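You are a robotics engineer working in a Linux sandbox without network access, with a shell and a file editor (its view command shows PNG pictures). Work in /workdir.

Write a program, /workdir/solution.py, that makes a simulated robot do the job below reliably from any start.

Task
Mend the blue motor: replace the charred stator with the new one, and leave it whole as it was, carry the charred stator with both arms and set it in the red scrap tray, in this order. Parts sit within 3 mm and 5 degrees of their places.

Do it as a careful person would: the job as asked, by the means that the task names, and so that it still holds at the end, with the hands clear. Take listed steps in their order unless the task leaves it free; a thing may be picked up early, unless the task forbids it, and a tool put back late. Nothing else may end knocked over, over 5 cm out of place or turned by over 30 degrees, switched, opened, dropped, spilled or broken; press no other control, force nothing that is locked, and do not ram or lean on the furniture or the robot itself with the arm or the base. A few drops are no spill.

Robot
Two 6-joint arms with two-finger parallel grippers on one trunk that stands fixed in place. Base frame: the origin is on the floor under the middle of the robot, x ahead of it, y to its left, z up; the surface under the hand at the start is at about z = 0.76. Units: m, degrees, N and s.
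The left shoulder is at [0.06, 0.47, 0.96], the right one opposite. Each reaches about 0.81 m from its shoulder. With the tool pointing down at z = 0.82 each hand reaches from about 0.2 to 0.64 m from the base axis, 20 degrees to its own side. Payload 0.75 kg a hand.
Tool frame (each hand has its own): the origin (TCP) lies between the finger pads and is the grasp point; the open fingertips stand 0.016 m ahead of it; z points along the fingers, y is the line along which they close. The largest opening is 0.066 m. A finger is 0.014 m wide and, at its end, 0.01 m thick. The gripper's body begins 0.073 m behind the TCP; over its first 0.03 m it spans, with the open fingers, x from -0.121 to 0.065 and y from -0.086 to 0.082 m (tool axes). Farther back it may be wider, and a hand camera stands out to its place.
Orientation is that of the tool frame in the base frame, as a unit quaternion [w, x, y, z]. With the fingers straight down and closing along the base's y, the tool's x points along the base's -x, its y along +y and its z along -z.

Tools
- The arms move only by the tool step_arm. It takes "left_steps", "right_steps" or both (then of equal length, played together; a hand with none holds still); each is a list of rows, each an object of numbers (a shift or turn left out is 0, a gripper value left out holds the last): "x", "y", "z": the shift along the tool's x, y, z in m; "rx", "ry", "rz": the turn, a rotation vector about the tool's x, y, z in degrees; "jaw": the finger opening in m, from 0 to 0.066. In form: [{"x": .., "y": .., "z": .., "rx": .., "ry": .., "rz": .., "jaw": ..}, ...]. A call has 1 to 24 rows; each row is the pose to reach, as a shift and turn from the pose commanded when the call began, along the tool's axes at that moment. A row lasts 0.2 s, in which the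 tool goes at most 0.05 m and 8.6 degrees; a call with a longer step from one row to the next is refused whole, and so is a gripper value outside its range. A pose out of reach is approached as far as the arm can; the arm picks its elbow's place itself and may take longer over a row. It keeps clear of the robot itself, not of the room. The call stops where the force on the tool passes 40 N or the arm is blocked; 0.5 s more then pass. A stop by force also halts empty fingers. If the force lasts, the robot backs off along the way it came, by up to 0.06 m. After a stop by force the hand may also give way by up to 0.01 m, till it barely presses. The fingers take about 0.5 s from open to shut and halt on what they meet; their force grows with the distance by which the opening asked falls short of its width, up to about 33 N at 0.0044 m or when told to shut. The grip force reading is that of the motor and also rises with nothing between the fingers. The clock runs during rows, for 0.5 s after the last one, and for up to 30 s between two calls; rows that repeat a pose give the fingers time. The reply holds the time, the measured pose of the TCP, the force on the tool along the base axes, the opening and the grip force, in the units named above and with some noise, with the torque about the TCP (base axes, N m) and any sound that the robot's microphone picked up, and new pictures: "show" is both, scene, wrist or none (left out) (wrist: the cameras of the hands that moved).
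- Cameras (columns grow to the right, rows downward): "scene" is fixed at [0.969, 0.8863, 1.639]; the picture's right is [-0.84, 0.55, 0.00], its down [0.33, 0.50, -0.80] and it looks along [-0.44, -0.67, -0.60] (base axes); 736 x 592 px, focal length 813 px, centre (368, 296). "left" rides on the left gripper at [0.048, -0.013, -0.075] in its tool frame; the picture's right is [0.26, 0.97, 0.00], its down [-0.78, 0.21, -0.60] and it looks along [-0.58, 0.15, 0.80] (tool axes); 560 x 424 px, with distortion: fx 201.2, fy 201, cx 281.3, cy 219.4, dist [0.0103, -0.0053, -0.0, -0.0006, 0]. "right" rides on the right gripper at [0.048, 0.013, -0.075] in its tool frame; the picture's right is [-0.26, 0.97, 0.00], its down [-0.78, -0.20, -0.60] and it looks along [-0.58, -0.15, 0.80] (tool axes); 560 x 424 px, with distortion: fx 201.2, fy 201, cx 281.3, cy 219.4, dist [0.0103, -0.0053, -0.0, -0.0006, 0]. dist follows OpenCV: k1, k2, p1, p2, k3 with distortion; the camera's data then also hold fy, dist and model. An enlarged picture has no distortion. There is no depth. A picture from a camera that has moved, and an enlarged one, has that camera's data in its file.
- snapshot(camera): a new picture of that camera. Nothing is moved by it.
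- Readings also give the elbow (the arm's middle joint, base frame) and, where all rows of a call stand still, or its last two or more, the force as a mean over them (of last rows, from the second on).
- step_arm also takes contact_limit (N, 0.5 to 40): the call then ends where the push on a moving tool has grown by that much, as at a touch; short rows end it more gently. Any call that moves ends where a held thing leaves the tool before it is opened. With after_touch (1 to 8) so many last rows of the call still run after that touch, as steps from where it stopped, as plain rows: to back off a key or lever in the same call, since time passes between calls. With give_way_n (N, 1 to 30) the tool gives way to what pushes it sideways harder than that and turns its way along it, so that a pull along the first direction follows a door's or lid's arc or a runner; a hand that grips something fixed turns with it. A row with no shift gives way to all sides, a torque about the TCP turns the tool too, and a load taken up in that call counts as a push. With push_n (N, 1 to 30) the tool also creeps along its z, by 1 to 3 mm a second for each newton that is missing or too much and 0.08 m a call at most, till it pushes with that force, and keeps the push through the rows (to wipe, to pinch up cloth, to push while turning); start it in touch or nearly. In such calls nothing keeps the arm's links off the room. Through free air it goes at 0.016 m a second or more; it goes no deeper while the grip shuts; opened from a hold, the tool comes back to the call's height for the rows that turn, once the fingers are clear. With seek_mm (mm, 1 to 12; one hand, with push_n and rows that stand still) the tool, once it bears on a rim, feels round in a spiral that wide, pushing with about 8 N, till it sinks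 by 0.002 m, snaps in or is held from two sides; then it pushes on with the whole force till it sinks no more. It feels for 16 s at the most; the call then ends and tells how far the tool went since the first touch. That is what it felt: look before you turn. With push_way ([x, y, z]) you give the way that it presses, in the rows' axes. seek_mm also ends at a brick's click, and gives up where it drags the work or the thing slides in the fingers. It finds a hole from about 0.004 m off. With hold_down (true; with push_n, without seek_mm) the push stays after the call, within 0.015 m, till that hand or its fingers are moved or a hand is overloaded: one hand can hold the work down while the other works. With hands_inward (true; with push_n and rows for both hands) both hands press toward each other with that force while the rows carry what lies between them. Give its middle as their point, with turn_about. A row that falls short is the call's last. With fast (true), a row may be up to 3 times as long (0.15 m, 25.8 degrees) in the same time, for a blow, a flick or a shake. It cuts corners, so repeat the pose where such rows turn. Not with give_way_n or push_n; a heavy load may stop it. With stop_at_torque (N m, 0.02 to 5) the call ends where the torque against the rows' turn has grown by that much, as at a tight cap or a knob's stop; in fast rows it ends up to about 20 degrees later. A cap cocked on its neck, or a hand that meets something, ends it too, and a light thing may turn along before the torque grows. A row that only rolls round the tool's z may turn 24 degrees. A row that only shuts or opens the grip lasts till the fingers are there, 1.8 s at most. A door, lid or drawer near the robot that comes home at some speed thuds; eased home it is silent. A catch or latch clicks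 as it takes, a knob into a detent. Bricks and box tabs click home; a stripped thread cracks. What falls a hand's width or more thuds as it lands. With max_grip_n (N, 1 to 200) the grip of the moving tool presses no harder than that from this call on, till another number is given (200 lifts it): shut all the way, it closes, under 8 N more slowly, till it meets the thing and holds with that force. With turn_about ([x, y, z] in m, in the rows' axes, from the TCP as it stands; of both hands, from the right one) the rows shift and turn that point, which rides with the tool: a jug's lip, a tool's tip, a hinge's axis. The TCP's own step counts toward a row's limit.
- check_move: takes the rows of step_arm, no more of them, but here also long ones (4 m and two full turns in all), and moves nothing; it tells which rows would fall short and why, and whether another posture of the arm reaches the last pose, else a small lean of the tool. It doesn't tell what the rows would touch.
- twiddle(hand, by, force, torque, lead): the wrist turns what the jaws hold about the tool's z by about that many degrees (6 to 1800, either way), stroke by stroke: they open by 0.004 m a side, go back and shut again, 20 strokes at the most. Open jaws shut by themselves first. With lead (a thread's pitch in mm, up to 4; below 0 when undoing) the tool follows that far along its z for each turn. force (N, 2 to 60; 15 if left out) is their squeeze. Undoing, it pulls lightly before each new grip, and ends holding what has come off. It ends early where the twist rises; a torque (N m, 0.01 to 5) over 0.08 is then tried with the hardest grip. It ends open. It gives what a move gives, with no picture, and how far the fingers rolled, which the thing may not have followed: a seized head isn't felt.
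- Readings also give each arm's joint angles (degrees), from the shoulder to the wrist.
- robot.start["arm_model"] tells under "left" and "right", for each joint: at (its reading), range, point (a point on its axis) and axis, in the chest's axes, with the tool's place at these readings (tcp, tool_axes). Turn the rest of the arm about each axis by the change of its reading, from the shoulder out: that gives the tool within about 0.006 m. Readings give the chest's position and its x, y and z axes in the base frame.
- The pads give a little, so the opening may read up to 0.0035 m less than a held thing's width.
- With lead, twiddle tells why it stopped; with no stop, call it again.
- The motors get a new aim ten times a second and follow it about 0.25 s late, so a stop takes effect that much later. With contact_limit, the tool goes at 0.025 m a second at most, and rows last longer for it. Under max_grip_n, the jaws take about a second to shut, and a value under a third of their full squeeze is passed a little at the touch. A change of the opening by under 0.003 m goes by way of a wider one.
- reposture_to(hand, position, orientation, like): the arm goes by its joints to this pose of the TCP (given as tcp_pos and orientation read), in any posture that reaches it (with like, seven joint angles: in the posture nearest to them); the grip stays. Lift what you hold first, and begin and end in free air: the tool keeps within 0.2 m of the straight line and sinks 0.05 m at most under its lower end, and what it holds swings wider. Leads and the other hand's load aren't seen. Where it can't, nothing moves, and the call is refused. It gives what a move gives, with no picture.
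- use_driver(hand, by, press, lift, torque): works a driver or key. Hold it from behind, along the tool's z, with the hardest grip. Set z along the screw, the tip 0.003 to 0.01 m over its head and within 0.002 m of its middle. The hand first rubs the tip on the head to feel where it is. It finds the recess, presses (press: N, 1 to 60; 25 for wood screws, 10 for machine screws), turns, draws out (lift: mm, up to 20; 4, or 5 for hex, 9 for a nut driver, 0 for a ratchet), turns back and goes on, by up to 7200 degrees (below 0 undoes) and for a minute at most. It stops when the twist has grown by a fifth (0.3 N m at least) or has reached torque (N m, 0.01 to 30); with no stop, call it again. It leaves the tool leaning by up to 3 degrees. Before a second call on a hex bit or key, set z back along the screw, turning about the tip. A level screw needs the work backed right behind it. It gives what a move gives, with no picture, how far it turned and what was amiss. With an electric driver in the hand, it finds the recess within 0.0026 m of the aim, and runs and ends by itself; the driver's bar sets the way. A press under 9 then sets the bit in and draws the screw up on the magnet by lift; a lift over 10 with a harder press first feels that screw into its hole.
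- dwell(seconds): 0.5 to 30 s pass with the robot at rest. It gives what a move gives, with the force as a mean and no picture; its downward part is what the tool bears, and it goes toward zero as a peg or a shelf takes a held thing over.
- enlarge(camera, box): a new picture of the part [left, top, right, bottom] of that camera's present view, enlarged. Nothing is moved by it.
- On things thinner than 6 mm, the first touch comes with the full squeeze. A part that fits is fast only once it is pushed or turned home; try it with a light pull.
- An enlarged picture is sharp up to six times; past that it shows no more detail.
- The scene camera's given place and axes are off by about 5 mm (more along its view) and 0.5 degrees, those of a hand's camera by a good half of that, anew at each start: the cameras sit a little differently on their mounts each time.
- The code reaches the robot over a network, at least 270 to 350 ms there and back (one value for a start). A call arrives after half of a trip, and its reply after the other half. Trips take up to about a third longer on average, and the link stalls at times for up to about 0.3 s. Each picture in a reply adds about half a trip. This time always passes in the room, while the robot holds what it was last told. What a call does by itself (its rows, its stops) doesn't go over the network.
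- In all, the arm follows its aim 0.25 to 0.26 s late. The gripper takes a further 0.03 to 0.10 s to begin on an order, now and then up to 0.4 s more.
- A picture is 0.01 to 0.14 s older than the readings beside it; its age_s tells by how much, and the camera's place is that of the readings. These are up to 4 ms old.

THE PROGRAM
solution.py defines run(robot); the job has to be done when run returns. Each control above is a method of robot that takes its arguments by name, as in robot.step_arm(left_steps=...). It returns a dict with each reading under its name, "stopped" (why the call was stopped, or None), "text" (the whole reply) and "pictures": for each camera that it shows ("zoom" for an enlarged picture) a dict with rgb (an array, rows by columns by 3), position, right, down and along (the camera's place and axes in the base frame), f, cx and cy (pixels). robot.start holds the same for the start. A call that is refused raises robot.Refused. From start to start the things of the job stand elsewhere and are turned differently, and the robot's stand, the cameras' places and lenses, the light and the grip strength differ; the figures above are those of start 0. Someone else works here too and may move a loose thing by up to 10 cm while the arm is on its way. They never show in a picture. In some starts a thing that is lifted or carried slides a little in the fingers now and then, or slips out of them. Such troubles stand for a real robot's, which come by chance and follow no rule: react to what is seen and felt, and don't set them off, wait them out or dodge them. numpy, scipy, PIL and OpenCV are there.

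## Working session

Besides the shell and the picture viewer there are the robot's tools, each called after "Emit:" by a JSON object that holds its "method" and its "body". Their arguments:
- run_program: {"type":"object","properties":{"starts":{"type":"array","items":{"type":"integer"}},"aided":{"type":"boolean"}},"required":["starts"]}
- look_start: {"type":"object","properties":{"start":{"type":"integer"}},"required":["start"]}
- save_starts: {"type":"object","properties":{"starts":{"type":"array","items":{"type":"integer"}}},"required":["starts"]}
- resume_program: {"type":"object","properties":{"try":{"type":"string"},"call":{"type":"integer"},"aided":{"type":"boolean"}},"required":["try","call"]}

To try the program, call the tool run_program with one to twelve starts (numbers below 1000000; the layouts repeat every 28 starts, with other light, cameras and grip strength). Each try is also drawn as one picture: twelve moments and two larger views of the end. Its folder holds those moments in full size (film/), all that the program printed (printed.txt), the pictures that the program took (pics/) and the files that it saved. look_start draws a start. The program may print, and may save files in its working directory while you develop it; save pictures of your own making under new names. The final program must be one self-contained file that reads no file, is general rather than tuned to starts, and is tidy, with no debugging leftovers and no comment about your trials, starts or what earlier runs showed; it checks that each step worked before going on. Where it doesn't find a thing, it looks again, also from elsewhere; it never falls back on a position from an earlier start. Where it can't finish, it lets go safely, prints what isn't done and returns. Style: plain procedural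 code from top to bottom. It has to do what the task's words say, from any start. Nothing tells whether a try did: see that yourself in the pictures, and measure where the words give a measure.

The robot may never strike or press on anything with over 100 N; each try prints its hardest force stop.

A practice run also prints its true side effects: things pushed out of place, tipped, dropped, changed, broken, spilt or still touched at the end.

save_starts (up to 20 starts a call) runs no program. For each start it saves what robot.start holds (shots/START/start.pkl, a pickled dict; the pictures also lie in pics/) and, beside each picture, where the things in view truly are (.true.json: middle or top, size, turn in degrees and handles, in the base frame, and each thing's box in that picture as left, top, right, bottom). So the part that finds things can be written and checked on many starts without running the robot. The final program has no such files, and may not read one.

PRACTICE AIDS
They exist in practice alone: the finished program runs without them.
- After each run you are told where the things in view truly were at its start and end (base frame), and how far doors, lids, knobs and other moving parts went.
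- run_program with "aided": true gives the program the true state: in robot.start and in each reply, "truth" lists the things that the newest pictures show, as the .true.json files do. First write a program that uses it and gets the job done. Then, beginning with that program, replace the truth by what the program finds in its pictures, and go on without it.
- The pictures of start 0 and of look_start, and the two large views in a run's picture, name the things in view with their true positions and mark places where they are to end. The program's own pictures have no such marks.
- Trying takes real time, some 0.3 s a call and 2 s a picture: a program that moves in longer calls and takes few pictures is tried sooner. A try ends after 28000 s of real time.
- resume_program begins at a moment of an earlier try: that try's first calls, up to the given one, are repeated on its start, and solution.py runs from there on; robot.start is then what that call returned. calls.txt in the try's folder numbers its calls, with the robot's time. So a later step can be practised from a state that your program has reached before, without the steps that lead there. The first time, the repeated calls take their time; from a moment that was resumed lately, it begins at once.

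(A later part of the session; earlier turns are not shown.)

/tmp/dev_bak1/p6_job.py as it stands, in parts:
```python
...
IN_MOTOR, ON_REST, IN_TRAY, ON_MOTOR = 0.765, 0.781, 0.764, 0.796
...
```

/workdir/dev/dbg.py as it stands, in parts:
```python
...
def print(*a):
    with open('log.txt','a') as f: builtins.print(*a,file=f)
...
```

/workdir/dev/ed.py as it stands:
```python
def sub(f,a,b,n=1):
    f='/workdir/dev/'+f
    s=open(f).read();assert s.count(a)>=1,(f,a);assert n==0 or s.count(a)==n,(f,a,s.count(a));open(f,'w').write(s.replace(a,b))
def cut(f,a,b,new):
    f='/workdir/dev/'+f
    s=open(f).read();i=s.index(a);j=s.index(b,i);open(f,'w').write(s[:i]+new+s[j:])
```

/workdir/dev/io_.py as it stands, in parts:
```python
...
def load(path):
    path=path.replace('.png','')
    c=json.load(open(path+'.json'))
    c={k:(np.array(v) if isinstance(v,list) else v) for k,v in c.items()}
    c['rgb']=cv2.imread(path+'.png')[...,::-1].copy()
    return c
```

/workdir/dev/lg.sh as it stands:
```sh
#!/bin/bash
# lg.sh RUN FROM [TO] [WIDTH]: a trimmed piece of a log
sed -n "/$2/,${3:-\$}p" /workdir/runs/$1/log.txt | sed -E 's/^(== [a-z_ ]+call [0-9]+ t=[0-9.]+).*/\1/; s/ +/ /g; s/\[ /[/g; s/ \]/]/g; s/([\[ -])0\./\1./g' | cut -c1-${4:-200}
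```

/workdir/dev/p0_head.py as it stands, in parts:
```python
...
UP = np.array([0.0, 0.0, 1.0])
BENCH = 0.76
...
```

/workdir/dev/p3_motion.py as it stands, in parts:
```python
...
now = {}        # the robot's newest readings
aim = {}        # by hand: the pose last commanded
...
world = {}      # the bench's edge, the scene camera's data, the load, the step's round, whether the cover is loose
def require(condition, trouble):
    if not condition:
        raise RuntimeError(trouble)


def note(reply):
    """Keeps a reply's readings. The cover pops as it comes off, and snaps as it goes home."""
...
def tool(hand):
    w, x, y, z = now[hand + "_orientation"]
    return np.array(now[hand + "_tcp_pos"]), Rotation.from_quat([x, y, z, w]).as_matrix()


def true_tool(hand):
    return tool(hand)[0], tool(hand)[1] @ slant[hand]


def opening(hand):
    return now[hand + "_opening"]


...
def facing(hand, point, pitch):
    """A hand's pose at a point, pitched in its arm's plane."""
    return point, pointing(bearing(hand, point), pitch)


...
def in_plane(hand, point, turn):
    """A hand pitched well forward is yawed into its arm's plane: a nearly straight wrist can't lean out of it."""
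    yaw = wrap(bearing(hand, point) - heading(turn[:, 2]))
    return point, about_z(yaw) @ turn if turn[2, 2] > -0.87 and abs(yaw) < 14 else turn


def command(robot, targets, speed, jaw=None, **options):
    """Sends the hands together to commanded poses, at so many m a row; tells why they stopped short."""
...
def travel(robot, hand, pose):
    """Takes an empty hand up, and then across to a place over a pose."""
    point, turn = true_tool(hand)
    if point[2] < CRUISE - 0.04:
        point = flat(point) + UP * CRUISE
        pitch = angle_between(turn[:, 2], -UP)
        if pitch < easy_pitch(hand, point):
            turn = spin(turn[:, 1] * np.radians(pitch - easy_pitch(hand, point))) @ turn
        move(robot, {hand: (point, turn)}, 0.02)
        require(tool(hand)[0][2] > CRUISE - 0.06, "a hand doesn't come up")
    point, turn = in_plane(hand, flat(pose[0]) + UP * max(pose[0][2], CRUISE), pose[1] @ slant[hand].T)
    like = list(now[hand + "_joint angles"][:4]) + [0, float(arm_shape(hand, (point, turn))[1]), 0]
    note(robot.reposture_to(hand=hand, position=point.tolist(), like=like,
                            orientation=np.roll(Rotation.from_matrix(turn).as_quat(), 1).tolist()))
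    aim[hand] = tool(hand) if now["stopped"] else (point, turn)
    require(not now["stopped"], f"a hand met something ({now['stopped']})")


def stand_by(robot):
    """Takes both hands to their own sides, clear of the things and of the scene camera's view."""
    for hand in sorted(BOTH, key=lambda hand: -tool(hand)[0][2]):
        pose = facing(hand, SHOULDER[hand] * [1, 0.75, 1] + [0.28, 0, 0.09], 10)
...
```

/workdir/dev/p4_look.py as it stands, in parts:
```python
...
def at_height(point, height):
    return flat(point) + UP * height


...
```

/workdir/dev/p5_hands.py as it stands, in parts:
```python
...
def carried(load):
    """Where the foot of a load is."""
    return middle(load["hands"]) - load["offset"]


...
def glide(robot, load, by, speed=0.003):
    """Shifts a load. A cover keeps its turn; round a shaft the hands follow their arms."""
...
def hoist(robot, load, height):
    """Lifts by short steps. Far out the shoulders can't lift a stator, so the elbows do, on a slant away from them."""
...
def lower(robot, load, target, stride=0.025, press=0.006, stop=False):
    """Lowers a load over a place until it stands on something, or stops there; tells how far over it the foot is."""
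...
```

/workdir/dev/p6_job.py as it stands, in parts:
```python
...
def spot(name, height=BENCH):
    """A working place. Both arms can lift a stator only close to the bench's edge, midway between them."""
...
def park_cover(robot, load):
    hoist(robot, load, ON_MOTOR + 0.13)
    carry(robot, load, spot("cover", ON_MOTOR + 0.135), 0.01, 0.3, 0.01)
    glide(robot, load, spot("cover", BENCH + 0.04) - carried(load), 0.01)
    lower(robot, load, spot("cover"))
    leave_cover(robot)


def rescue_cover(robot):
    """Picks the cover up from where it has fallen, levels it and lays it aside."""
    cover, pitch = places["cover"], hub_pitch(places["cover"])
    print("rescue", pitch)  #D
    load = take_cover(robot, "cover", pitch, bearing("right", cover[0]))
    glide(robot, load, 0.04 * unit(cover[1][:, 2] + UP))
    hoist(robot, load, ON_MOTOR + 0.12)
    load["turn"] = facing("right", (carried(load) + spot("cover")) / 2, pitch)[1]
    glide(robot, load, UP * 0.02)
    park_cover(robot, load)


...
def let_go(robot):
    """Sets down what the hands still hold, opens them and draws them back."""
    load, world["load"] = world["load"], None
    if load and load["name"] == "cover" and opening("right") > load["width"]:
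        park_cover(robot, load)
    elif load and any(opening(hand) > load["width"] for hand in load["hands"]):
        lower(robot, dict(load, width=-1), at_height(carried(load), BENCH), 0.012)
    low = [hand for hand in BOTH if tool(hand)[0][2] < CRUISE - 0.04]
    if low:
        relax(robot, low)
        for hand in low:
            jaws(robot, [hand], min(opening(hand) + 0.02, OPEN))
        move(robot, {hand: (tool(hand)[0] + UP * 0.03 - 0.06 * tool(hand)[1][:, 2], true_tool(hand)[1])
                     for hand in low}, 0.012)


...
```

```bash
cd /workdir; dev/lg.sh 051_start28 "DROP .03 45" "" 150 | grep -E "DROP|RESULT|rescue|FOUND|hub " ; grep -E "DROP|RESULT" runs/051_start28/log.txt | cut -c1-160; tail -5 runs/051_start28/log.txt | cut -c1-200; tail -3 runs/051_start28/calls.txt; cat runs/051_start28/printed.txt | tail; cat dev/e21.py; cat dev/dbg.py; cat dev/final.sh dev/mk.sh
```

```text
DROP 0.03 180 {'name': 'blue fan top cover', 'centre': [0.428, -0.093, 0.853], 'size': [0.196, 0.196, 0.044], 'yaw': -91.0, 'tilt': 55, 'foot_top_z': [0.755, 0.
RESULT True 1 top  [ 0.509 -0.385  0.76 ] y-107 t0 | bott [ 0.435 -0.157  0.76 ] y-85 t0 | new  [ 0.435  -0.157   0.7645] y-85 t0
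DROP 0.03 -90 {'name': 'blue fan top cover', 'centre': [0.368, -0.17, 0.851], 'size': [0.196, 0.196, 0.044], 'yaw': -97.0, 'tilt': 57, 'foot_top_z': [0.728, 0.9
RESULT True 1 top  [ 0.495 -0.38   0.76 ] y-123 t0 | bott [ 0.435 -0.157  0.76 ] y-86 t0 | new  [ 0.435  -0.157   0.7645] y-85 t0
DROP 0.115 150 {'name': 'blue fan top cover', 'centre': [0.466, -0.039, 0.83], 'size': [0.196, 0.196, 0.044], 'yaw': -121.0, 'tilt': 2, 'foot_top_z': [0.804, 0.
RESULT True 1 top  [ 0.499 -0.381  0.76 ] y-135 t0 | bott [ 0.435 -0.157  0.76 ] y-86 t0 | new  [ 0.435  -0.157   0.7645] y-85 t0
DROP 0.03 45 {'name': 'blue fan top cover', 'centre': [0.495, -0.179, 0.853], 'size': [0.196, 0.196, 0.044], 'yaw': -123.0, 'tilt': 55, 'foot_top_z': [0.736, 0.
RESULT True 1 top  [ 0.502 -0.387  0.76 ] y-153 t0 | bott [ 0.434 -0.157  0.76 ] y-86 t0 | new  [ 0.434  -0.157   0.7645] y-85 t0
DROP 0.03 90 {'name': 'blue fan top cover', 'centre': [0.496, -0.139, 0.853], 'size': [0.196, 0.196, 0.044], 'yaw': -145.0, 'tilt': 55, 'foot_top_z': [0.746, 0.
RESULT True 1 top  [ 0.507 -0.39   0.76 ] y175 t0 | bott [ 0.434 -0.157  0.76 ] y-86 t0 | new  [ 0.434  -0.157   0.7645] y-85 t0
DROP 0.03 135 {'name': 'blue fan top cover', 'centre': [0.464, -0.1, 0.853], 'size': [0.196, 0.196, 0.044], 'yaw': 165.0, 'tilt': 55, 'foot_top_z': [0.737, 0.97
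RESULT False 7 top  [ 0.498 -0.365  0.947] y147 t4 | bott [ 0.434 -0.157  0.76 ] y-86 t0 | new  [ 0.434  -0.157   0.7645] y-85 t0
== close_motor call 629 t=1093.6 top  [ 0.498 -0.365  0.946] y147 t4 | bott [ 0.434 -0.157  0.76 ] y-86 t0 | char [0.434  0.086  0.7595] y-67 t0 | new  [ 0.434  -0.157   0.7645] y-85 t0 | rest [ 0.542
Trouble: it found no way there; nothing moved
== close_motor call 630 t=1093.6 top  [ 0.498 -0.365  0.946] y147 t4 | bott [ 0.434 -0.157  0.76 ] y-86 t0 | char [0.434  0.086  0.7595] y-67 t0 | new  [ 0.434  -0.157   0.7645] y-85 t0 | rest [ 0.542
Trouble: it found no way there; nothing moved
== end call 631 t=1093.6 top  [ 0.498 -0.365  0.946] y147 t4 | bott [ 0.434 -0.157  0.76 ] y-86 t0 | char [0.434  0.086  0.7595] y-67 t0 | new  [ 0.434  -0.157   0.7645] y-85 t0 | rest [ 0.542 -0.012 
615 1092.6 s step_arm
616 1093.6 s step_arm
617 1096.0 s enlarge
def run(robot):
    robot=resume(robot);load=world['load'];h=places['housing'][0]
    for dist,way in DROPS:
        d=about_z(way)@unit(flat(spot('cover')-h))
        if not load:
            stand_by(robot);cover=find_cover(robot,'new stator')
            if not cover or not lies_firm(cover): print('NOT RECOVERED');break
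            load=take_cover(robot,'cover',10,20);hoist(robot,load,ON_MOTOR+0.13)
            carry(robot,load,at_height(h+d*dist,ON_MOTOR+0.13),0.006,0.3,0.01)
        glide(robot,load,flat(h+d*dist-carried(load)),0.006)
        jaws(robot,['right'],0.06);world['load']=load=None
        note(robot.dwell(seconds=2));stand_by(robot);scene_view(robot)
        print('DROP',dist,way,TRUTH[TOP],tline(BOT,NEW))
        def rescue(robot):
            cover=find_cover(robot,'new stator')
            if not cover or lies_firm(cover): return True
            rescue_cover(robot)
        print('RESULT',see_through(robot,rescue),world['round'],tline(TOP,BOT,NEW))
        if 'housing' not in places: break
        h=find(robot,'housing',BENCH)[0]
    see_through(robot,close_motor)
    mark('end')
# ---- development only
np.set_printoptions(precision=4,suppress=True,linewidth=200)
TRUTH={};COUNT=[0]
TOP,BOT,CH,NEW,REST_,TRAY_='blue fan top cover','blue fan bottom cover','charred stator','new stator','stator rest','red scrap tray'
NAMES={'motor':TOP,'cover':TOP,'housing':BOT,'charred stator':CH,'new stator':NEW,'rest':REST_,'tray':TRAY_}
import builtins,pickle,base64
def print(*a):
    with open('log.txt','a') as f: builtins.print(*a,file=f)
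def log_reply(r):
    for t in r.get('truth') or []: TRUTH[t['name']]=t
    if r.get('stopped'): print('   STOP',r['time'],r['stopped'][:200])
    for l in r.get('text','').split('\n'):
        if l and not re.match(r'(time|left_|right_|chest|left joints|right joints|picture|truth|stops so|stopped in)',l): r.get('time') and print('   TEXT',r['time'],l[:200])
def tfoot(n):
    t=TRUTH[n];return np.array([t['centre'][0],t['centre'][1],t['centre'][2]-t['size'][2]/2])
def tline(*names):
    return ' | '.join(f"{n.replace('blue fan ','').replace('stator rest','rest')[:4]} {tfoot(n)} y{TRUTH[n].get('yaw'):.0f} t{TRUTH[n].get('tilt')}" for n in names if n in TRUTH)
def tr(*names): print('     T',tline(*names))
def force(h): return np.array(now[h+'_wrist_force'])
def rep(h,tag='',*more):
    p,R=true_tool(h)
    print(f"{tag} {h[0]} t={now['time']} p={p} a={wrist_angles(h,(p,R)).round().astype(int)} F={force(h).round().astype(int)} o={opening(h)} lag={((aim[h][0]-p)*1000).round().astype(int)} w={now[h+'_joint angles'][5]:.0f}",*more)
def log_glide(load):
    print(f"  g {CALLS[0]} {carried(load)}",*[f"{h[0]} F{force(h).round().astype(int)} lag{((aim[h][0]-tool(h)[0])*1000).round().astype(int)} o{opening(h)*1000:.1f}" for h in load['hands']],'T',tline(NAMES[load['name']],BOT))
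def log_found(name,pose):
    print('   FOUND',name,pose[0],f'y{yaw_of(pose):.1f} t{lean_of(pose):.1f}','T',tline(NAMES[name.replace('gripped ','')]))
def shape_name(shape): return next((k for k,v in dict(motor=MOTOR,cover=COVER,housing=HOUSING,stator=STATOR,seated=SEATED,rest=REST,tray=TRAY).items() if v is shape),'fingers')
def show(view,items,tag='',*info):
    if tag=='fingers': return
    tag=('hand ' if 'dist' in view else 'scene ')+tag
    COUNT[0]+=1;scale=1.15 if view['rgb'].shape[1]<600 else 0.88
    im=cv2.resize(view['rgb'][...,::-1],None,fx=scale,fy=scale,interpolation=cv2.INTER_CUBIC)
    for k,(shape,pose) in enumerate(items):
        pts=outline(view,shape,pose)[0]
        for u in (project(view,placed(pose,pts))+0.5)*scale-0.5: cv2.circle(im,tuple(int(round(x*8)) for x in u),8,[(0,255,0),(0,255,255),(255,0,255),(255,255,0)][k%4],-1,cv2.LINE_AA,3)
    txt=f"{COUNT[0]} c{CALLS[0]} {tag} "+' '.join(f'{x:.2f}' for x in info)
    cv2.putText(im,txt,(3,im.shape[0]-8),0,0.55,(0,0,0),3);cv2.putText(im,txt,(3,im.shape[0]-8),0,0.55,(0,255,255),1)
    cv2.imwrite(f'v{COUNT[0]:03d}.jpg',im,[1,88])
    print('   V',txt,*[f'{p[0]} lean {np.degrees(p[1][:2,2]).round(1)}' for s,p in items])
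RESUME=None;CALLS=[0]
class Proxy:
    def __init__(s,robot,n=0): s.robot=robot;s.n=n;s.start=robot.start;s.Refused=robot.Refused
    def __getattr__(s,name):
        def f(**kw):
            blob=pickle.dumps(dict(places=places,homes=homes,aim=aim,mount=mount,slant=slant,world={k:v for k,v in world.items() if k!='view'},TRUTH=TRUTH,COUNT=COUNT[0]))
            with open('states.pkl','ab') as o: pickle.dump((s.n,blob),o)
            s.n+=1;CALLS[0]=s.n
            return getattr(s.robot,name)(**kw)
        return f
def mark(tag): print(f'== {tag} call {CALLS[0]} t={now["time"]}',tline(TOP,BOT,CH,NEW,REST_,TRAY_))
def resume(robot):
    n,blob=RESUME;st=pickle.loads(base64.b64decode(blob))
    aim.update(st['aim']);mount.update({h:m if isinstance(m,tuple) else (m,0.8) for h,m in st['mount'].items()});slant.update(st['slant']);TRUTH.update(st['TRUTH']);COUNT[0]=st['COUNT'];world.update(dict(loose=True,round=0),**st['world']);places.update(st.get('places',{}));homes.update(st.get('homes',{}));CALLS[0]=n;note(robot.start)
    return Proxy(robot,n)
def begin(robot): return Proxy(robot)
def job_from(robot,name):
    robot=resume(robot);names=[s.__name__ for s,_ in JOB]
    for step,_ in JOB[names.index(name):]:
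        if not see_through(robot,step): print('FAILED');return
    mark('end')
#!/bin/bash
# clean build: no debug lines
cd /workdir/dev; python3 - <<'P'
import glob,re
parts=[''.join(l for l in open(f) if not l.rstrip().endswith('#D')).strip('\n') for f in sorted(glob.glob('p[0-9]_*.py'))]
open('../solution.py','w').write('\n\n\n'.join(parts)+'\n')
P
python3 -m py_compile ../solution.py; python3 -m pyflakes ../solution.py 2>/dev/null; wc -l ../solution.py
#!/bin/bash
cd /workdir/dev; cat p[0-9]_*.py dbg.py "$@" > ../solution.py; python3 -m py_compile ../solution.py
```

```bash
cd /workdir; awk '/DROP 0.03 135/{f=1} f' runs/051_start28/log.txt | grep -vE "fingers |^down" | cut -c1-230 | head -90; grep fingers runs/051_start28/log.txt | awk '{print $2,$3,$4,$5,$6,$7,$8}' | sort | uniq -c | sort -k2 | head -70
```

```text
DROP 0.03 135 {'name': 'blue fan top cover', 'centre': [0.464, -0.1, 0.853], 'size': [0.196, 0.196, 0.044], 'yaw': 165.0, 'tilt': 55, 'foot_top_z': [0.737, 0.97]} bott [ 0.434 -0.157  0.76 ] y-86 t0 | new  [ 0.436  -0.153   0.7655
== rescue call 587 t=1037.2 top  [ 0.464 -0.1    0.831] y165 t55 | bott [ 0.434 -0.157  0.76 ] y-86 t0 | char [0.434  0.086  0.7595] y-67 t0 | new  [ 0.436  -0.153   0.7655] y-85 t4 | rest [ 0.542 -0.012  0.76 ] y-54 t0 | red  [0.
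   V 157 c588 scene cover 0.41 0.45 0.44 [ 0.4353 -0.1464  0.7645] lean [ 0. -0.]
   V 158 c589 scene cover 0.35 0.42 0.42 [ 0.44   -0.1222  0.7817] lean [0. 0.]
   V 159 c591 scene cover 0.29 [ 0.3614 -0.2375  0.7607] lean [0. 0.]
   V 160 c592 scene cover 0.51 0.52 0.52 [ 0.4317 -0.1522  0.7566] lean [0. 0.]
   V 161 c593 scene cover 0.27 [ 0.4056 -0.1669  0.7471] lean [0. 0.]
   V 162 c594 scene cover 1.15 [ 0.4505 -0.1165  0.8416] lean [21.  41.4]
   V 163 c594 scene cover 1.14 [ 0.4505 -0.1165  0.8417] lean [21.  41.5]
   V 164 c594 scene cover 1.15 [ 0.4506 -0.1164  0.8418] lean [21.  41.5]
   V 165 c594 scene cover 1.14 [ 0.4506 -0.1164  0.8417] lean [21.  41.4]
   V 166 c594 scene cover 1.14 [ 0.4506 -0.1164  0.8418] lean [21.  41.4]
   V 167 c594 scene cover 1.17 [ 0.4511 -0.1156  0.843 ] lean [21.2 41.8]
   FOUND cover [ 0.4511 -0.1156  0.843 ] y-12.1 t54.9 T top  [ 0.464 -0.1    0.831] y165 t55
rescue 60
   V 168 c597 hand cover 1.12 [ 0.4571 -0.1146  0.8458] lean [21.1 41.5]
   V 169 c599 hand cover 1.12 [ 0.4562 -0.1149  0.8456] lean [20.9 41.9]
   V 170 c601 hand cover 0.69 0.65 0.70 [ 0.4578 -0.1163  0.8409] lean [22.6 43.9]
hub r t=1073.8 p=[ 0.4721 -0.0805  0.8722] a=[-10  16 -10] F=[11 13 -1] o=0.0427 lag=[ 5 -1 19] w=74 26.0
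  g 610 [ 0.4839 -0.0687  0.8652] r F[-10 -13  -5] lag[ 2  4 14] o42.6 T top  [ 0.476 -0.088  0.871] y167 t52 | bott [ 0.434 -0.157  0.76 ] y-86 t0
  g 611 [ 0.4837 -0.0685  0.8954] r F[ -9 -10  -6] lag[ 2  4 18] o42.6 T top  [ 0.476 -0.088  0.901] y168 t53 | bott [ 0.434 -0.157  0.76 ] y-86 t0
  g 612 [ 0.484  -0.0672  0.9199] r F[-10 -12  -8] lag[ 2  2 16] o42.6 T top  [ 0.477 -0.087  0.926] y168 t53 | bott [ 0.434 -0.157  0.76 ] y-86 t0
  g 613 [ 0.4857 -0.066   0.9282] r F[ 7  9 -5] lag[ 0  1 28] o42.5 T top  [ 0.492 -0.073  0.926] y159 t1 | bott [ 0.434 -0.157  0.76 ] y-86 t0
   TEXT 1092.6 right hand out of reach, approached as far as the arm can: row 7 (row 7: the arm can't take that pose from this posture; short by 0.007 m and 0.0 degrees)
  g 615 [ 0.4928 -0.358   0.946 ] r F[ 8  3 -3] lag[ 1  3 13] o42.5 T top  [ 0.498 -0.365  0.947] y147 t4 | bott [ 0.434 -0.157  0.76 ] y-86 t0
Trouble: the arms don't reach that far with the cover
   TEXT 1093.6 right hand out of reach, approached as far as the arm can: row 1 (row 1: the arm can't take that pose from this posture; short by 0.007 m and 4.0 degrees)
  g 616 [ 0.4925 -0.3579  0.9459] r F[ 8  4 -4] lag[ 1  3 13] o42.5 T top  [ 0.498 -0.365  0.947] y147 t4 | bott [ 0.434 -0.157  0.76 ] y-86 t0
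Trouble: the arms don't reach that far with the cover
== rescue call 616 t=1093.6 top  [ 0.498 -0.365  0.947] y147 t4 | bott [ 0.434 -0.157  0.76 ] y-86 t0 | char [0.434  0.086  0.7595] y-67 t0 | new  [ 0.434  -0.157   0.7645] y-85 t0 | rest [ 0.542 -0.012  0.76 ] y-54 t0 | red  [0.5
Trouble: it found no way there; nothing moved
== rescue call 617 t=1093.6 top  [ 0.498 -0.365  0.947] y147 t4 | bott [ 0.434 -0.157  0.76 ] y-86 t0 | char [0.434  0.086  0.7595] y-67 t0 | new  [ 0.434  -0.157   0.7645] y-85 t0 | rest [ 0.542 -0.012  0.76 ] y-54 t0 | red  [0.5
Trouble: it found no way there; nothing moved
== rescue call 618 t=1093.6 top  [ 0.498 -0.365  0.947] y147 t4 | bott [ 0.434 -0.157  0.76 ] y-86 t0 | char [0.434  0.086  0.7595] y-67 t0 | new  [ 0.434  -0.157   0.7645] y-85 t0 | rest [ 0.542 -0.012  0.76 ] y-54 t0 | red  [0.5
Trouble: it found no way there; nothing moved
== rescue call 619 t=1093.6 top  [ 0.498 -0.365  0.947] y147 t4 | bott [ 0.434 -0.157  0.76 ] y-86 t0 | char [0.434  0.086  0.7595] y-67 t0 | new  [ 0.434  -0.157   0.7645] y-85 t0 | rest [ 0.542 -0.012  0.76 ] y-54 t0 | red  [0.5
Trouble: it found no way there; nothing moved
== rescue call 620 t=1093.6 top  [ 0.498 -0.365  0.947] y147 t4 | bott [ 0.434 -0.157  0.76 ] y-86 t0 | char [0.434  0.086  0.7595] y-67 t0 | new  [ 0.434  -0.157   0.7645] y-85 t0 | rest [ 0.542 -0.012  0.76 ] y-54 t0 | red  [0.5
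Trouble: it found no way there; nothing moved
== rescue call 621 t=1093.6 top  [ 0.498 -0.365  0.947] y147 t4 | bott [ 0.434 -0.157  0.76 ] y-86 t0 | char [0.434  0.086  0.7595] y-67 t0 | new  [ 0.434  -0.157   0.7645] y-85 t0 | rest [ 0.542 -0.012  0.76 ] y-54 t0 | red  [0.5
Trouble: it found no way there; nothing moved
RESULT False 7 top  [ 0.498 -0.365  0.947] y147 t4 | bott [ 0.434 -0.157  0.76 ] y-86 t0 | new  [ 0.434  -0.157   0.7645] y-85 t0
   V 171 c623 scene housing 1.27 [ 0.4306 -0.1539  0.7641] lean [0.1 0. ]
   FOUND housing [ 0.4282 -0.1574  0.76  ] y-86.0 t0.1 T bott [ 0.434 -0.157  0.76 ] y-86 t0
== close_motor call 623 t=1093.6 top  [ 0.498 -0.365  0.946] y147 t4 | bott [ 0.434 -0.157  0.76 ] y-86 t0 | char [0.434  0.086  0.7595] y-67 t0 | new  [ 0.434  -0.157   0.7645] y-85 t0 | rest [ 0.542 -0.012  0.76 ] y-54 t0 | red 
Trouble: it found no way there; nothing moved
== close_motor call 624 t=1093.6 top  [ 0.498 -0.365  0.946] y147 t4 | bott [ 0.434 -0.157  0.76 ] y-86 t0 | char [0.434  0.086  0.7595] y-67 t0 | new  [ 0.434  -0.157   0.7645] y-85 t0 | rest [ 0.542 -0.012  0.76 ] y-54 t0 | red 
Trouble: it found no way there; nothing moved
== close_motor call 625 t=1093.6 top  [ 0.498 -0.365  0.946] y147 t4 | bott [ 0.434 -0.157  0.76 ] y-86 t0 | char [0.434  0.086  0.7595] y-67 t0 | new  [ 0.434  -0.157   0.7645] y-85 t0 | rest [ 0.542 -0.012  0.76 ] y-54 t0 | red 
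Trouble: it found no way there; nothing moved
== close_motor call 626 t=1093.6 top  [ 0.498 -0.365  0.946] y147 t4 | bott [ 0.434 -0.157  0.76 ] y-86 t0 | char [0.434  0.086  0.7595] y-67 t0 | new  [ 0.434  -0.157   0.7645] y-85 t0 | rest [ 0.542 -0.012  0.76 ] y-54 t0 | red 
Trouble: it found no way there; nothing moved
== close_motor call 627 t=1093.6 top  [ 0.498 -0.365  0.946] y147 t4 | bott [ 0.434 -0.157  0.76 ] y-86 t0 | char [0.434  0.086  0.7595] y-67 t0 | new  [ 0.434  -0.157   0.7645] y-85 t0 | rest [ 0.542 -0.012  0.76 ] y-54 t0 | red 
Trouble: it found no way there; nothing moved
== close_motor call 628 t=1093.6 top  [ 0.498 -0.365  0.946] y147 t4 | bott [ 0.434 -0.157  0.76 ] y-86 t0 | char [0.434  0.086  0.7595] y-67 t0 | new  [ 0.434  -0.157   0.7645] y-85 t0 | rest [ 0.542 -0.012  0.76 ] y-54 t0 | red 
Trouble: it found no way there; nothing moved
== close_motor call 629 t=1093.6 top  [ 0.498 -0.365  0.946] y147 t4 | bott [ 0.434 -0.157  0.76 ] y-86 t0 | char [0.434  0.086  0.7595] y-67 t0 | new  [ 0.434  -0.157   0.7645] y-85 t0 | rest [ 0.542 -0.012  0.76 ] y-54 t0 | red 
Trouble: it found no way there; nothing moved
== close_motor call 630 t=1093.6 top  [ 0.498 -0.365  0.946] y147 t4 | bott [ 0.434 -0.157  0.76 ] y-86 t0 | char [0.434  0.086  0.7595] y-67 t0 | new  [ 0.434  -0.157   0.7645] y-85 t0 | rest [ 0.542 -0.012  0.76 ] y-54 t0 | red 
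Trouble: it found no way there; nothing moved
== end call 631 t=1093.6 top  [ 0.498 -0.365  0.946] y147 t4 | bott [ 0.434 -0.157  0.76 ] y-86 t0 | char [0.434  0.086  0.7595] y-67 t0 | new  [ 0.434  -0.157   0.7645] y-85 t0 | rest [ 0.542 -0.012  0.76 ] y-54 t0 | red  [0.544 
      2 right 0.0658 [ 1.2 -2. -2.2] 1.0
      1 right 0.0658 [ 1.2 -2.1 -2.5] 1.0
      1 right 0.0658 [ 1.2 -2.2 -2.4] 1.0
      1 right 0.0658 [ 1.5 -1.8 -2.6] 1.0
      1 right 0.0658 [ 1.5 -2. -2.5] 1.0
      1 right 0.0659 [ 0.6 -2.3 -1.8] 1.0
      1 right 0.0659 [ 0.6 -2.5 -2.8] 0.95
      1 right 0.0659 [ 0.7 -2.2 -2.2] 1.0
      1 right 0.0659 [ 0.9 -2.3 -2. ]
      1 right 0.0659 [ 1. -1.7 -1. ]
      1 right 0.0659 [ 1. -1.8 -2.4] 0.98
      1 right 0.0659 [ 1.1 -2.3 -2.2] 0.99
      1 right 0.0659 [ 1.2 -2.2 -2.5] 1.0
      1 right 0.0659 [ 2.2 -2.2 -1.4] 1.0
      1 right 0.066 [ 0.4 -2.9 -2.1] 0.9
      1 right 0.066 [ 0.5 -2.9 -2.7] 0.95
      1 right 0.066 [ 0.6 -2.2 -2. ]
      1 right 0.0661 [ 0.5 -2.8 -1.8] 0.95
      1 right 0.0661 [ 0.7 -2. -1.8] 0.99
      1 right 0.0661 [ 0.7 -2.2 -1.7] 1.0
      1 right 0.0661 [ 0.7 -2.2 -1.9] 0.99
      1 right 0.0661 [ 0.8 -2.2 -1.7] 1.0
      1 right 0.0661 [ 0.8 -2.4 -1.8] 0.98
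      1 right 0.0661 [ 0.9 -2.2 -2. ]
      1 right 0.0661 [ 1. -2.3 -1.8] 0.99
      1 right 0.0661 [ 1. -2.4 -1.9] 1.0
      1 right 0.0662 [ 0.2 -2.1 -1.6] 0.94
      1 right 0.0662 [ 0.4 -1.6 -1.7] 1.0
      1 right 0.0662 [ 1.2 -2.4 -1.6] 0.91
      1 right 0.0663 [ 0.4 -2.4 -1.5] 1.0
      1 right 0.0663 [ 0.9 -2.2 -1.6] 1.0
      1 right 0.0663 [ 1.1 -3. -1.2] 1.0
```

```bash
cd /workdir/dev; cp -r /workdir/dev /tmp/dev_bak7; cat > /tmp/e.py <<'E'
from ed import *
sub('p6_job.py','''    load["turn"] = facing("right", (carried(load) + spot("cover")) / 2, pitch)[1]
    glide(robot, load, UP * 0.02)
    park_cover(robot, load)''','''    load["turn"] = facing("right", carried(load), pitch)[1]
    glide(robot, load, UP * 0.02)
    hoist(robot, load, ON_MOTOR + 0.135)
    load["turn"] = facing("right", spot("cover"), pitch)[1]
    park_cover(robot, load)''')
sub('p6_job.py','''    load, world["load"] = world["load"], None
    if load and load["name"] == "cover" and opening("right") > load["width"]:
        park_cover(robot, load)
    elif load and any(opening(hand) > load["width"] for hand in load["hands"]):
        lower(robot, dict(load, width=-1), at_height(carried(load), BENCH), 0.012)
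''','''    load, world["load"] = world["load"], None
    if load and load["name"] == "cover" and opening("right") > load["width"] and "stuck" not in load:
        world["load"] = dict(load, stuck=True)
        park_cover(robot, load)
    elif load and any(opening(hand) > load["width"] for hand in load["hands"]):
        if "stuck" in load:
            load["turn"] = in_plane("right", *true_tool("right"))[1]
        lower(robot, dict(load, width=-1), at_height(carried(load), BENCH), 0.012)
''')
sub('p3_motion.py','''    note(robot.reposture_to(hand=hand, position=point.tolist(), like=like,
                            orientation=np.roll(Rotation.from_matrix(turn).as_quat(), 1).tolist()))
    aim[hand] = tool(hand) if now["stopped"] else (point, turn)
''','''    try:
        note(robot.reposture_to(hand=hand, position=point.tolist(), like=like,
                                orientation=np.roll(Rotation.from_matrix(turn).as_quat(), 1).tolist()))
        aim[hand] = tool(hand) if now["stopped"] else (point, turn)
    except robot.Refused:
        print("   REFUSED reposture")  #D
        command(robot, {hand: (point, turn)}, 0.02)
        require(np.linalg.norm(tool(hand)[0] - point) < 0.04, "a hand doesn't get to its place")
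''')
E
python3 /tmp/e.py; cat s2.sh; ./mk.sh e0.py
```

```text
#!/bin/bash
# s2.sh PREFIX: compact steps and troubles
cd /workdir; dev/st.sh $(ls runs | grep ^$1) | python3 -c "
import sys,re
for l in sys.stdin:
    if l.startswith('##'): print(l.strip(),end=' '); continue
    out=[];last=None;n=0;tr=False
    for it in l.strip().split(';'):
        m=re.match(r'([a-z_]+)@(\d+)',it)
        if m:
            if m[1]==last:
                n+=1
                if n==2 and not tr: out.append('|'+m[1][:9]); tr=True
                if n>=2: out.append('+'+m[2])
            else: n=0;tr=False
            last=m[1];at=m[2]
        elif 'heard: pop' in it or 'heard: snap' in it or 'left over' in it or not it.strip(): continue
        else:
            if not tr: out.append('|'+last[:9]+'@'+at); tr=True
            out.append('['+it.strip()[:70]+']')
    print(' '.join(out),'END',last,at)
"
Traceback (most recent call last):
  File "/tmp/e.py", line 1, in <module>
    from ed import *
ModuleNotFoundError: No module named 'ed'
```

Emit:
{"method": "run_program", "body": {"starts": [104,103,109,108,111,113,114,116,118,119,122,128], "aided": true}}

```text
start 104: the program ran to its end; ended at 860 s after 514 calls; force stops 0; side effects: none; picture: runs/052_start104/film.png
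truly, at the start (base frame, m): blue fan bottom cover middle [0.562, -0.219, 0.778], turned -88.0 degrees; new stator middle [0.531, -0.028, 0.853], turned -84.0 degrees; blue fan top cover middle [0.562, -0.219, 0.818], turned -88.0 degrees; charred stator middle [0.562, -0.219, 0.837], turned -88.0 degrees; scrap top [0.57, 0.224, 0.764], turned -91.0 degrees; stator rest middle [0.531, -0.028, 0.775], turned -84.0 degrees; red scrap tray middle [0.57, 0.224, 0.777], turned -91.0 degrees; black cone middle [0.51, -0.88, 0.778], turned -90.0 degrees; cone holder middle [0.54, -0.88, 0.768], turned 0.0 degrees; sample former set middle [0.59, -0.785, 0.823], turned -90.0 degrees; brass thumb nut middle [0.57, -0.88, 0.783], turned -90.0 degrees
truly, at the end (base frame, m): blue fan bottom cover middle [0.568, -0.224, 0.778], turned -89.0 degrees; new stator middle [0.568, -0.224, 0.837], turned -88.0 degrees; blue fan top cover middle [0.568, -0.224, 0.818], turned -90.0 degrees; charred stator middle [0.552, 0.192, 0.836], turned -68.0 degrees; scrap top [0.565, 0.216, 0.764], turned -92.0 degrees; red scrap tray middle [0.565, 0.216, 0.777], turned -92.0 degrees
truly, parts that move: tare key slides from 0 (shut) to 2 (open) mm: -0 at the start, -0 to -0 on the way, -0 at the end; turn counter turns from 0 (shut) to 360 (open) degrees: 0 at the start, 0 to 0 on the way, 0 at the end

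start 103: the program ran to its end; ended at 881 s after 474 calls; force stops 0; side effects: none; picture: runs/052_start103/film.png
truly, at the start (base frame, m): blue fan bottom cover middle [0.56, -0.247, 0.778], turned -93.0 degrees; new stator middle [0.521, -0.017, 0.853], turned -75.0 degrees; blue fan top cover middle [0.56, -0.247, 0.818], turned -93.0 degrees; charred stator middle [0.56, -0.247, 0.837], turned -93.0 degrees; scrap top [0.575, 0.21, 0.764], turned -99.0 degrees; stator rest middle [0.521, -0.017, 0.775], turned -75.0 degrees; red scrap tray middle [0.575, 0.21, 0.777], turned -99.0 degrees; wire brush middle [0.735, 0.12, 0.78], turned 87.0 degrees
truly, at the end (base frame, m): blue fan bottom cover middle [0.561, -0.245, 0.778], turned -94.0 degrees; new stator middle [0.561, -0.245, 0.837], turned -92.0 degrees; blue fan top cover middle [0.561, -0.245, 0.818], turned -94.0 degrees; charred stator middle [0.56, 0.187, 0.836], turned -76.0 degrees; scrap top [0.574, 0.208, 0.764], turned -100.0 degrees; red scrap tray middle [0.574, 0.208, 0.777], turned -100.0 degrees
truly, parts that move: tare key slides from 0 (shut) to 2 (open) mm: -0 at the start, -0 to -0 on the way, -0 at the end; turn counter turns from 0 (shut) to 360 (open) degrees: 0 at the start, 0 to 0 on the way, 0 at the end

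start 109: the program ran to its end; ended at 873 s after 520 calls; force stops 0; side effects: none; picture: runs/052_start109/film.png
truly, at the start (base frame, m): blue fan bottom cover middle [0.501, -0.182, 0.778], turned -81.0 degrees; new stator middle [0.529, 0.039, 0.853], turned -78.0 degrees; blue fan top cover middle [0.501, -0.182, 0.818], turned -81.0 degrees; charred stator middle [0.501, -0.182, 0.837], turned -81.0 degrees; scrap top [0.54, 0.283, 0.764], turned -98.0 degrees; stator rest middle [0.529, 0.039, 0.775], turned -78.0 degrees; red scrap tray middle [0.54, 0.283, 0.777], turned -98.0 degrees; wire brush middle [0.685, 0.17, 0.78], turned 87.0 degrees; tare key middle [0.704, -0.142, 0.781], slid to -0.0 (shut 0.0, open 0.002)
truly, at the end (base frame, m): blue fan bottom cover middle [0.504, -0.188, 0.778], turned -79.0 degrees; new stator middle [0.504, -0.188, 0.837], turned -78.0 degrees; blue fan top cover middle [0.504, -0.188, 0.818], turned -79.0 degrees; charred stator middle [0.521, 0.252, 0.836], turned -55.0 degrees; scrap top [0.534, 0.272, 0.764], turned -99.0 degrees; red scrap tray middle [0.534, 0.272, 0.777], turned -99.0 degrees
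truly, parts that move: tare key slides from 0 (shut) to 2 (open) mm: -0 at the start, -0 to -0 on the way, -0 at the end; turn counter turns from 0 (shut) to 360 (open) degrees: 0 at the start, 0 to 0 on the way, 0 at the end

start 108: the program ran to its end; ended at 1062 s after 599 calls; force stops 0; side effects: none; picture: runs/052_start108/film.png
truly, at the start (base frame, m): blue fan bottom cover middle [0.503, -0.196, 0.778], turned -97.0 degrees; new stator middle [0.511, 0.019, 0.853], turned -111.0 degrees; blue fan top cover middle [0.503, -0.196, 0.818], turned -97.0 degrees; charred stator middle [0.503, -0.196, 0.837], turned -97.0 degrees; scrap top [0.51, 0.254, 0.764], turned -94.0 degrees; stator rest middle [0.511, 0.019, 0.775], turned -111.0 degrees; red scrap tray middle [0.51, 0.254, 0.777], turned -94.0 degrees; wire brush middle [0.685, 0.17, 0.78], turned 87.0 degrees
truly, at the end (base frame, m): blue fan bottom cover middle [0.507, -0.198, 0.778], turned -98.0 degrees; new stator middle [0.507, -0.198, 0.837], turned -99.0 degrees; blue fan top cover middle [0.507, -0.198, 0.818], turned -98.0 degrees; charred stator middle [0.492, 0.223, 0.836], turned -74.0 degrees; scrap top [0.507, 0.249, 0.764], turned -95.0 degrees; red scrap tray middle [0.507, 0.249, 0.777], turned -95.0 degrees
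truly, parts that move: tare key slides from 0 (shut) to 2 (open) mm: -0 at the start, -0 to -0 on the way, -0 at the end; turn counter turns from 0 (shut) to 360 (open) degrees: 0 at the start, 0 to 0 on the way, 0 at the end

start 111: the program ran to its end; ended at 821 s after 461 calls; force stops 0; side effects: none; picture: runs/052_start111/film.png
truly, at the start (base frame, m): blue fan bottom cover middle [0.497, -0.254, 0.778], turned -94.0 degrees; new stator middle [0.463, -0.056, 0.853], turned -88.0 degrees; blue fan top cover middle [0.497, -0.254, 0.818], turned -94.0 degrees; charred stator middle [0.497, -0.254, 0.837], turned -94.0 degrees; scrap top [0.53, 0.188, 0.764], turned -102.0 degrees; stator rest middle [0.463, -0.056, 0.775], turned -88.0 degrees; red scrap tray middle [0.53, 0.188, 0.777], turned -102.0 degrees; wire brush middle [0.685, 0.07, 0.78], turned 87.0 degrees
truly, at the end (base frame, m): blue fan bottom cover middle [0.497, -0.25, 0.778], turned -95.0 degrees; new stator middle [0.497, -0.25, 0.837], turned -94.0 degrees; blue fan top cover middle [0.497, -0.25, 0.818], turned -95.0 degrees; charred stator middle [0.503, 0.161, 0.836], turned -91.0 degrees; red scrap tray middle [0.52, 0.178, 0.777], turned -105.0 degrees; stator rest middle [0.475, -0.05, 0.775], turned -81.0 degrees
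truly, parts that move: tare key slides from 0 (shut) to 2 (open) mm: -0 at the start, -0 to -0 on the way, -0 at the end

start 113: the program ran to its end; ended at 821 s after 480 calls; force stops 0; side effects: none; picture: runs/052_start113/film.png
truly, at the start (base frame, m): blue fan bottom cover middle [0.522, -0.182, 0.778], turned -88.0 degrees; new stator middle [0.529, 0.029, 0.853], turned -81.0 degrees; blue fan top cover middle [0.522, -0.182, 0.818], turned -88.0 degrees; charred stator middle [0.522, -0.182, 0.837], turned -88.0 degrees; scrap top [0.507, 0.23, 0.764], turned -91.0 degrees; stator rest middle [0.529, 0.029, 0.775], turned -81.0 degrees; red scrap tray middle [0.507, 0.23, 0.777], turned -91.0 degrees; wire brush middle [0.685, 0.17, 0.78], turned 87.0 degrees
truly, at the end (base frame, m): blue fan bottom cover middle [0.527, -0.19, 0.778], turned -90.0 degrees; new stator middle [0.526, -0.191, 0.837], turned -89.0 degrees; blue fan top cover middle [0.527, -0.19, 0.818], turned -90.0 degrees; charred stator middle [0.501, 0.201, 0.836], turned -61.0 degrees; scrap top [0.507, 0.225, 0.764], turned -92.0 degrees; red scrap tray middle [0.507, 0.225, 0.777], turned -92.0 degrees
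truly, parts that move: tare key slides from 0 (shut) to 2 (open) mm: -0 at the start, -0 to -0 on the way, -0 at the end; turn counter turns from 0 (shut) to 360 (open) degrees: 0 at the start, 0 to 0 on the way, 0 at the end

start 114: the program ran to its end; ended at 804 s after 470 calls; force stops 0; side effects: none; picture: runs/052_start114/film.png
truly, at the start (base frame, m): blue fan bottom cover middle [0.478, -0.226, 0.778], turned -97.0 degrees; new stator middle [0.502, 0.013, 0.853], turned -82.0 degrees; blue fan top cover middle [0.478, -0.226, 0.818], turned -97.0 degrees; charred stator middle [0.478, -0.226, 0.837], turned -97.0 degrees; scrap top [0.528, 0.29, 0.764], turned -88.0 degrees; stator rest middle [0.502, 0.013, 0.775], turned -82.0 degrees; red scrap tray middle [0.528, 0.29, 0.777], turned -88.0 degrees; grey fan top cover middle [0.758, -0.378, 0.833], turned 130.0 degrees; grey fan stator middle [0.758, -0.378, 0.853], turned 130.0 degrees; wire brush middle [0.685, 0.17, 0.78], turned 87.0 degrees; grey fan bottom cover middle [0.758, -0.378, 0.794], turned 130.0 degrees
truly, at the end (base frame, m): blue fan bottom cover middle [0.478, -0.225, 0.778], turned -98.0 degrees; new stator middle [0.478, -0.225, 0.837], turned -98.0 degrees; blue fan top cover middle [0.478, -0.225, 0.818], turned -98.0 degrees; charred stator middle [0.517, 0.269, 0.836], turned -69.0 degrees; scrap top [0.526, 0.292, 0.764], turned -87.0 degrees; red scrap tray middle [0.526, 0.292, 0.777], turned -87.0 degrees
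truly, parts that move: tare key slides from 0 (shut) to 2 (open) mm: -0 at the start, -0 to -0 on the way, -0 at the end; turn counter turns from 0 (shut) to 360 (open) degrees: 0 at the start, 0 to 0 on the way, 0 at the end

start 116: the program ran to its end; ended at 917 s after 532 calls; force stops 0; side effects: none; picture: runs/052_start116/film.png
truly, at the start (base frame, m): blue fan bottom cover middle [0.502, -0.203, 0.778], turned -94.0 degrees; new stator middle [0.524, 0.006, 0.853], turned -78.0 degrees; blue fan top cover middle [0.502, -0.203, 0.818], turned -94.0 degrees; charred stator middle [0.502, -0.203, 0.837], turned -94.0 degrees; scrap top [0.528, 0.239, 0.764], turned -78.0 degrees; stator rest middle [0.524, 0.006, 0.775], turned -78.0 degrees; red scrap tray middle [0.528, 0.239, 0.777], turned -78.0 degrees; wire brush middle [0.685, 0.17, 0.78], turned 87.0 degrees; tare key middle [0.704, -0.142, 0.781], slid to -0.0 (shut 0.0, open 0.002); grey fan top cover middle [0.758, -0.378, 0.833], turned 130.0 degrees
truly, at the end (base frame, m): blue fan bottom cover middle [0.506, -0.208, 0.778], turned -96.0 degrees; new stator middle [0.506, -0.208, 0.837], turned -95.0 degrees; blue fan top cover middle [0.506, -0.208, 0.818], turned -96.0 degrees; charred stator middle [0.52, 0.209, 0.836], turned -67.0 degrees; scrap top [0.525, 0.236, 0.764], turned -79.0 degrees; red scrap tray middle [0.525, 0.236, 0.777], turned -79.0 degrees
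truly, parts that move: tare key slides from 0 (shut) to 2 (open) mm: -0 at the start, -0 to -0 on the way, -0 at the end; turn counter turns from 0 (shut) to 360 (open) degrees: 0 at the start, 0 to 0 on the way, 0 at the end

start 118: the program ran to its end; ended at 866 s after 495 calls; force stops 0; side effects: none; picture: runs/052_start118/film.png
truly, at the start (base frame, m): blue fan bottom cover middle [0.508, -0.211, 0.778], turned -95.0 degrees; new stator middle [0.51, 0.016, 0.853], turned -128.0 degrees; blue fan top cover middle [0.508, -0.211, 0.818], turned -95.0 degrees; charred stator middle [0.508, -0.211, 0.837], turned -95.0 degrees; scrap top [0.547, 0.282, 0.764], turned -91.0 degrees; stator rest middle [0.51, 0.016, 0.775], turned -128.0 degrees; tare key middle [0.704, -0.142, 0.781], slid to -0.0 (shut 0.0, open 0.002); grey fan top cover middle [0.758, -0.378, 0.833], turned 130.0 degrees; grey fan stator middle [0.758, -0.378, 0.853], turned 130.0 degrees; grey fan bottom cover middle [0.758, -0.378, 0.794], turned 130.0 degrees
truly, at the end (base frame, m): blue fan bottom cover middle [0.507, -0.207, 0.778], turned -94.0 degrees; new stator middle [0.507, -0.207, 0.837], turned -94.0 degrees; blue fan top cover middle [0.507, -0.207, 0.818], turned -95.0 degrees; charred stator middle [0.533, 0.25, 0.836], turned -73.0 degrees; scrap top [0.544, 0.273, 0.764], turned -92.0 degrees; red scrap tray middle [0.544, 0.273, 0.777], turned -92.0 degrees
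truly, parts that move: tare key slides from 0 (shut) to 2 (open) mm: -0 at the start, -0 to -0 on the way, -0 at the end; turn counter turns from 0 (shut) to 360 (open) degrees: 0 at the start, 0 to 0 on the way, 0 at the end; combination pliers handle turns from 0 (shut) to 32 (open) degrees: 0 at the start, 0 to 0 on the way, 0 at the end

start 119: the program ran to its end; ended at 795 s after 458 calls; force stops 0; side effects: none; picture: runs/052_start119/film.png
truly, at the start (base frame, m): blue fan bottom cover middle [0.49, -0.181, 0.778], turned -71.0 degrees; new stator middle [0.526, 0.032, 0.853], turned -88.0 degrees; blue fan top cover middle [0.49, -0.181, 0.818], turned -71.0 degrees; charred stator middle [0.49, -0.181, 0.837], turned -71.0 degrees; scrap top [0.52, 0.256, 0.764], turned -95.0 degrees; stator rest middle [0.526, 0.032, 0.775], turned -88.0 degrees; red scrap tray middle [0.52, 0.256, 0.777], turned -95.0 degrees
truly, at the end (base frame, m): blue fan bottom cover middle [0.503, -0.207, 0.778], turned -73.0 degrees; new stator middle [0.503, -0.207, 0.837], turned -74.0 degrees; blue fan top cover middle [0.503, -0.207, 0.818], turned -73.0 degrees; charred stator middle [0.506, 0.23, 0.836], turned -53.0 degrees; scrap top [0.517, 0.254, 0.764], turned -96.0 degrees; red scrap tray middle [0.517, 0.254, 0.777], turned -96.0 degrees
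truly, parts that move: tare key slides from 0 (shut) to 2 (open) mm: -0 at the start, -0 to -0 on the way, -0 at the end; turn counter turns from 0 (shut) to 360 (open) degrees: 0 at the start, 0 to 0 on the way, 0 at the end; combination pliers handle turns from 0 (shut) to 32 (open) degrees: 0 at the start, 0 to 0 on the way, 0 at the end

start 122: the program ran to its end; ended at 831 s after 476 calls; force stops 0; side effects: none; picture: runs/052_start122/film.png
truly, at the start (base frame, m): blue fan bottom cover middle [0.551, -0.234, 0.778], turned -95.0 degrees; new stator middle [0.53, 0.024, 0.853], turned -94.0 degrees; blue fan top cover middle [0.551, -0.234, 0.818], turned -95.0 degrees; charred stator middle [0.551, -0.234, 0.837], turned -95.0 degrees; scrap top [0.592, 0.274, 0.764], turned -88.0 degrees; stator rest middle [0.53, 0.024, 0.775], turned -94.0 degrees; red scrap tray middle [0.592, 0.274, 0.777], turned -88.0 degrees
truly, at the end (base frame, m): blue fan bottom cover middle [0.551, -0.238, 0.778], turned -97.0 degrees; new stator middle [0.551, -0.238, 0.837], turned -98.0 degrees; blue fan top cover middle [0.551, -0.238, 0.818], turned -96.0 degrees; charred stator middle [0.588, 0.256, 0.836], turned -67.0 degrees; scrap top [0.596, 0.28, 0.764], turned -86.0 degrees; red scrap tray middle [0.596, 0.28, 0.777], turned -86.0 degrees
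truly, parts that move: tare key slides from 0 (shut) to 2 (open) mm: -0 at the start, -0 to -0 on the way, -0 at the end; turn counter turns from 0 (shut) to 360 (open) degrees: 0 at the start, 0 to 0 on the way, 0 at the end

start 128: the program ran to its end; ended at 1626 s after 949 calls; force stops 0; side effects: none; picture: runs/052_start128/film.png
truly, at the start (base frame, m): blue fan bottom cover middle [0.585, -0.268, 0.778], turned -109.0 degrees; new stator middle [0.571, -0.017, 0.853], turned -76.0 degrees; blue fan top cover middle [0.585, -0.268, 0.818], turned -109.0 degrees; charred stator middle [0.585, -0.268, 0.837], turned -109.0 degrees; scrap top [0.615, 0.275, 0.764], turned -92.0 degrees; stator rest middle [0.571, -0.017, 0.775], turned -76.0 degrees; red scrap tray middle [0.615, 0.275, 0.777], turned -92.0 degrees
truly, at the end (base frame, m): blue fan bottom cover middle [0.589, -0.269, 0.778], turned -112.0 degrees; new stator middle [0.589, -0.269, 0.837], turned -115.0 degrees; blue fan top cover middle [0.589, -0.269, 0.818], turned -111.0 degrees; charred stator middle [0.6, 0.245, 0.836], turned -92.0 degrees; scrap top [0.613, 0.268, 0.764], turned -91.0 degrees; red scrap tray middle [0.613, 0.268, 0.777], turned -91.0 degrees
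truly, parts that move: tare key slides from 0 (shut) to 2 (open) mm: -0 at the start, -0 to -0 on the way, -0 at the end; turn counter turns from 0 (shut) to 360 (open) degrees: 0 at the start, 0 to 0 on the way, 0 at the end; combination pliers handle turns from 0 (shut) to 32 (open) degrees: 0 at the start, 0 to 0 on the way, 0 at the end
```

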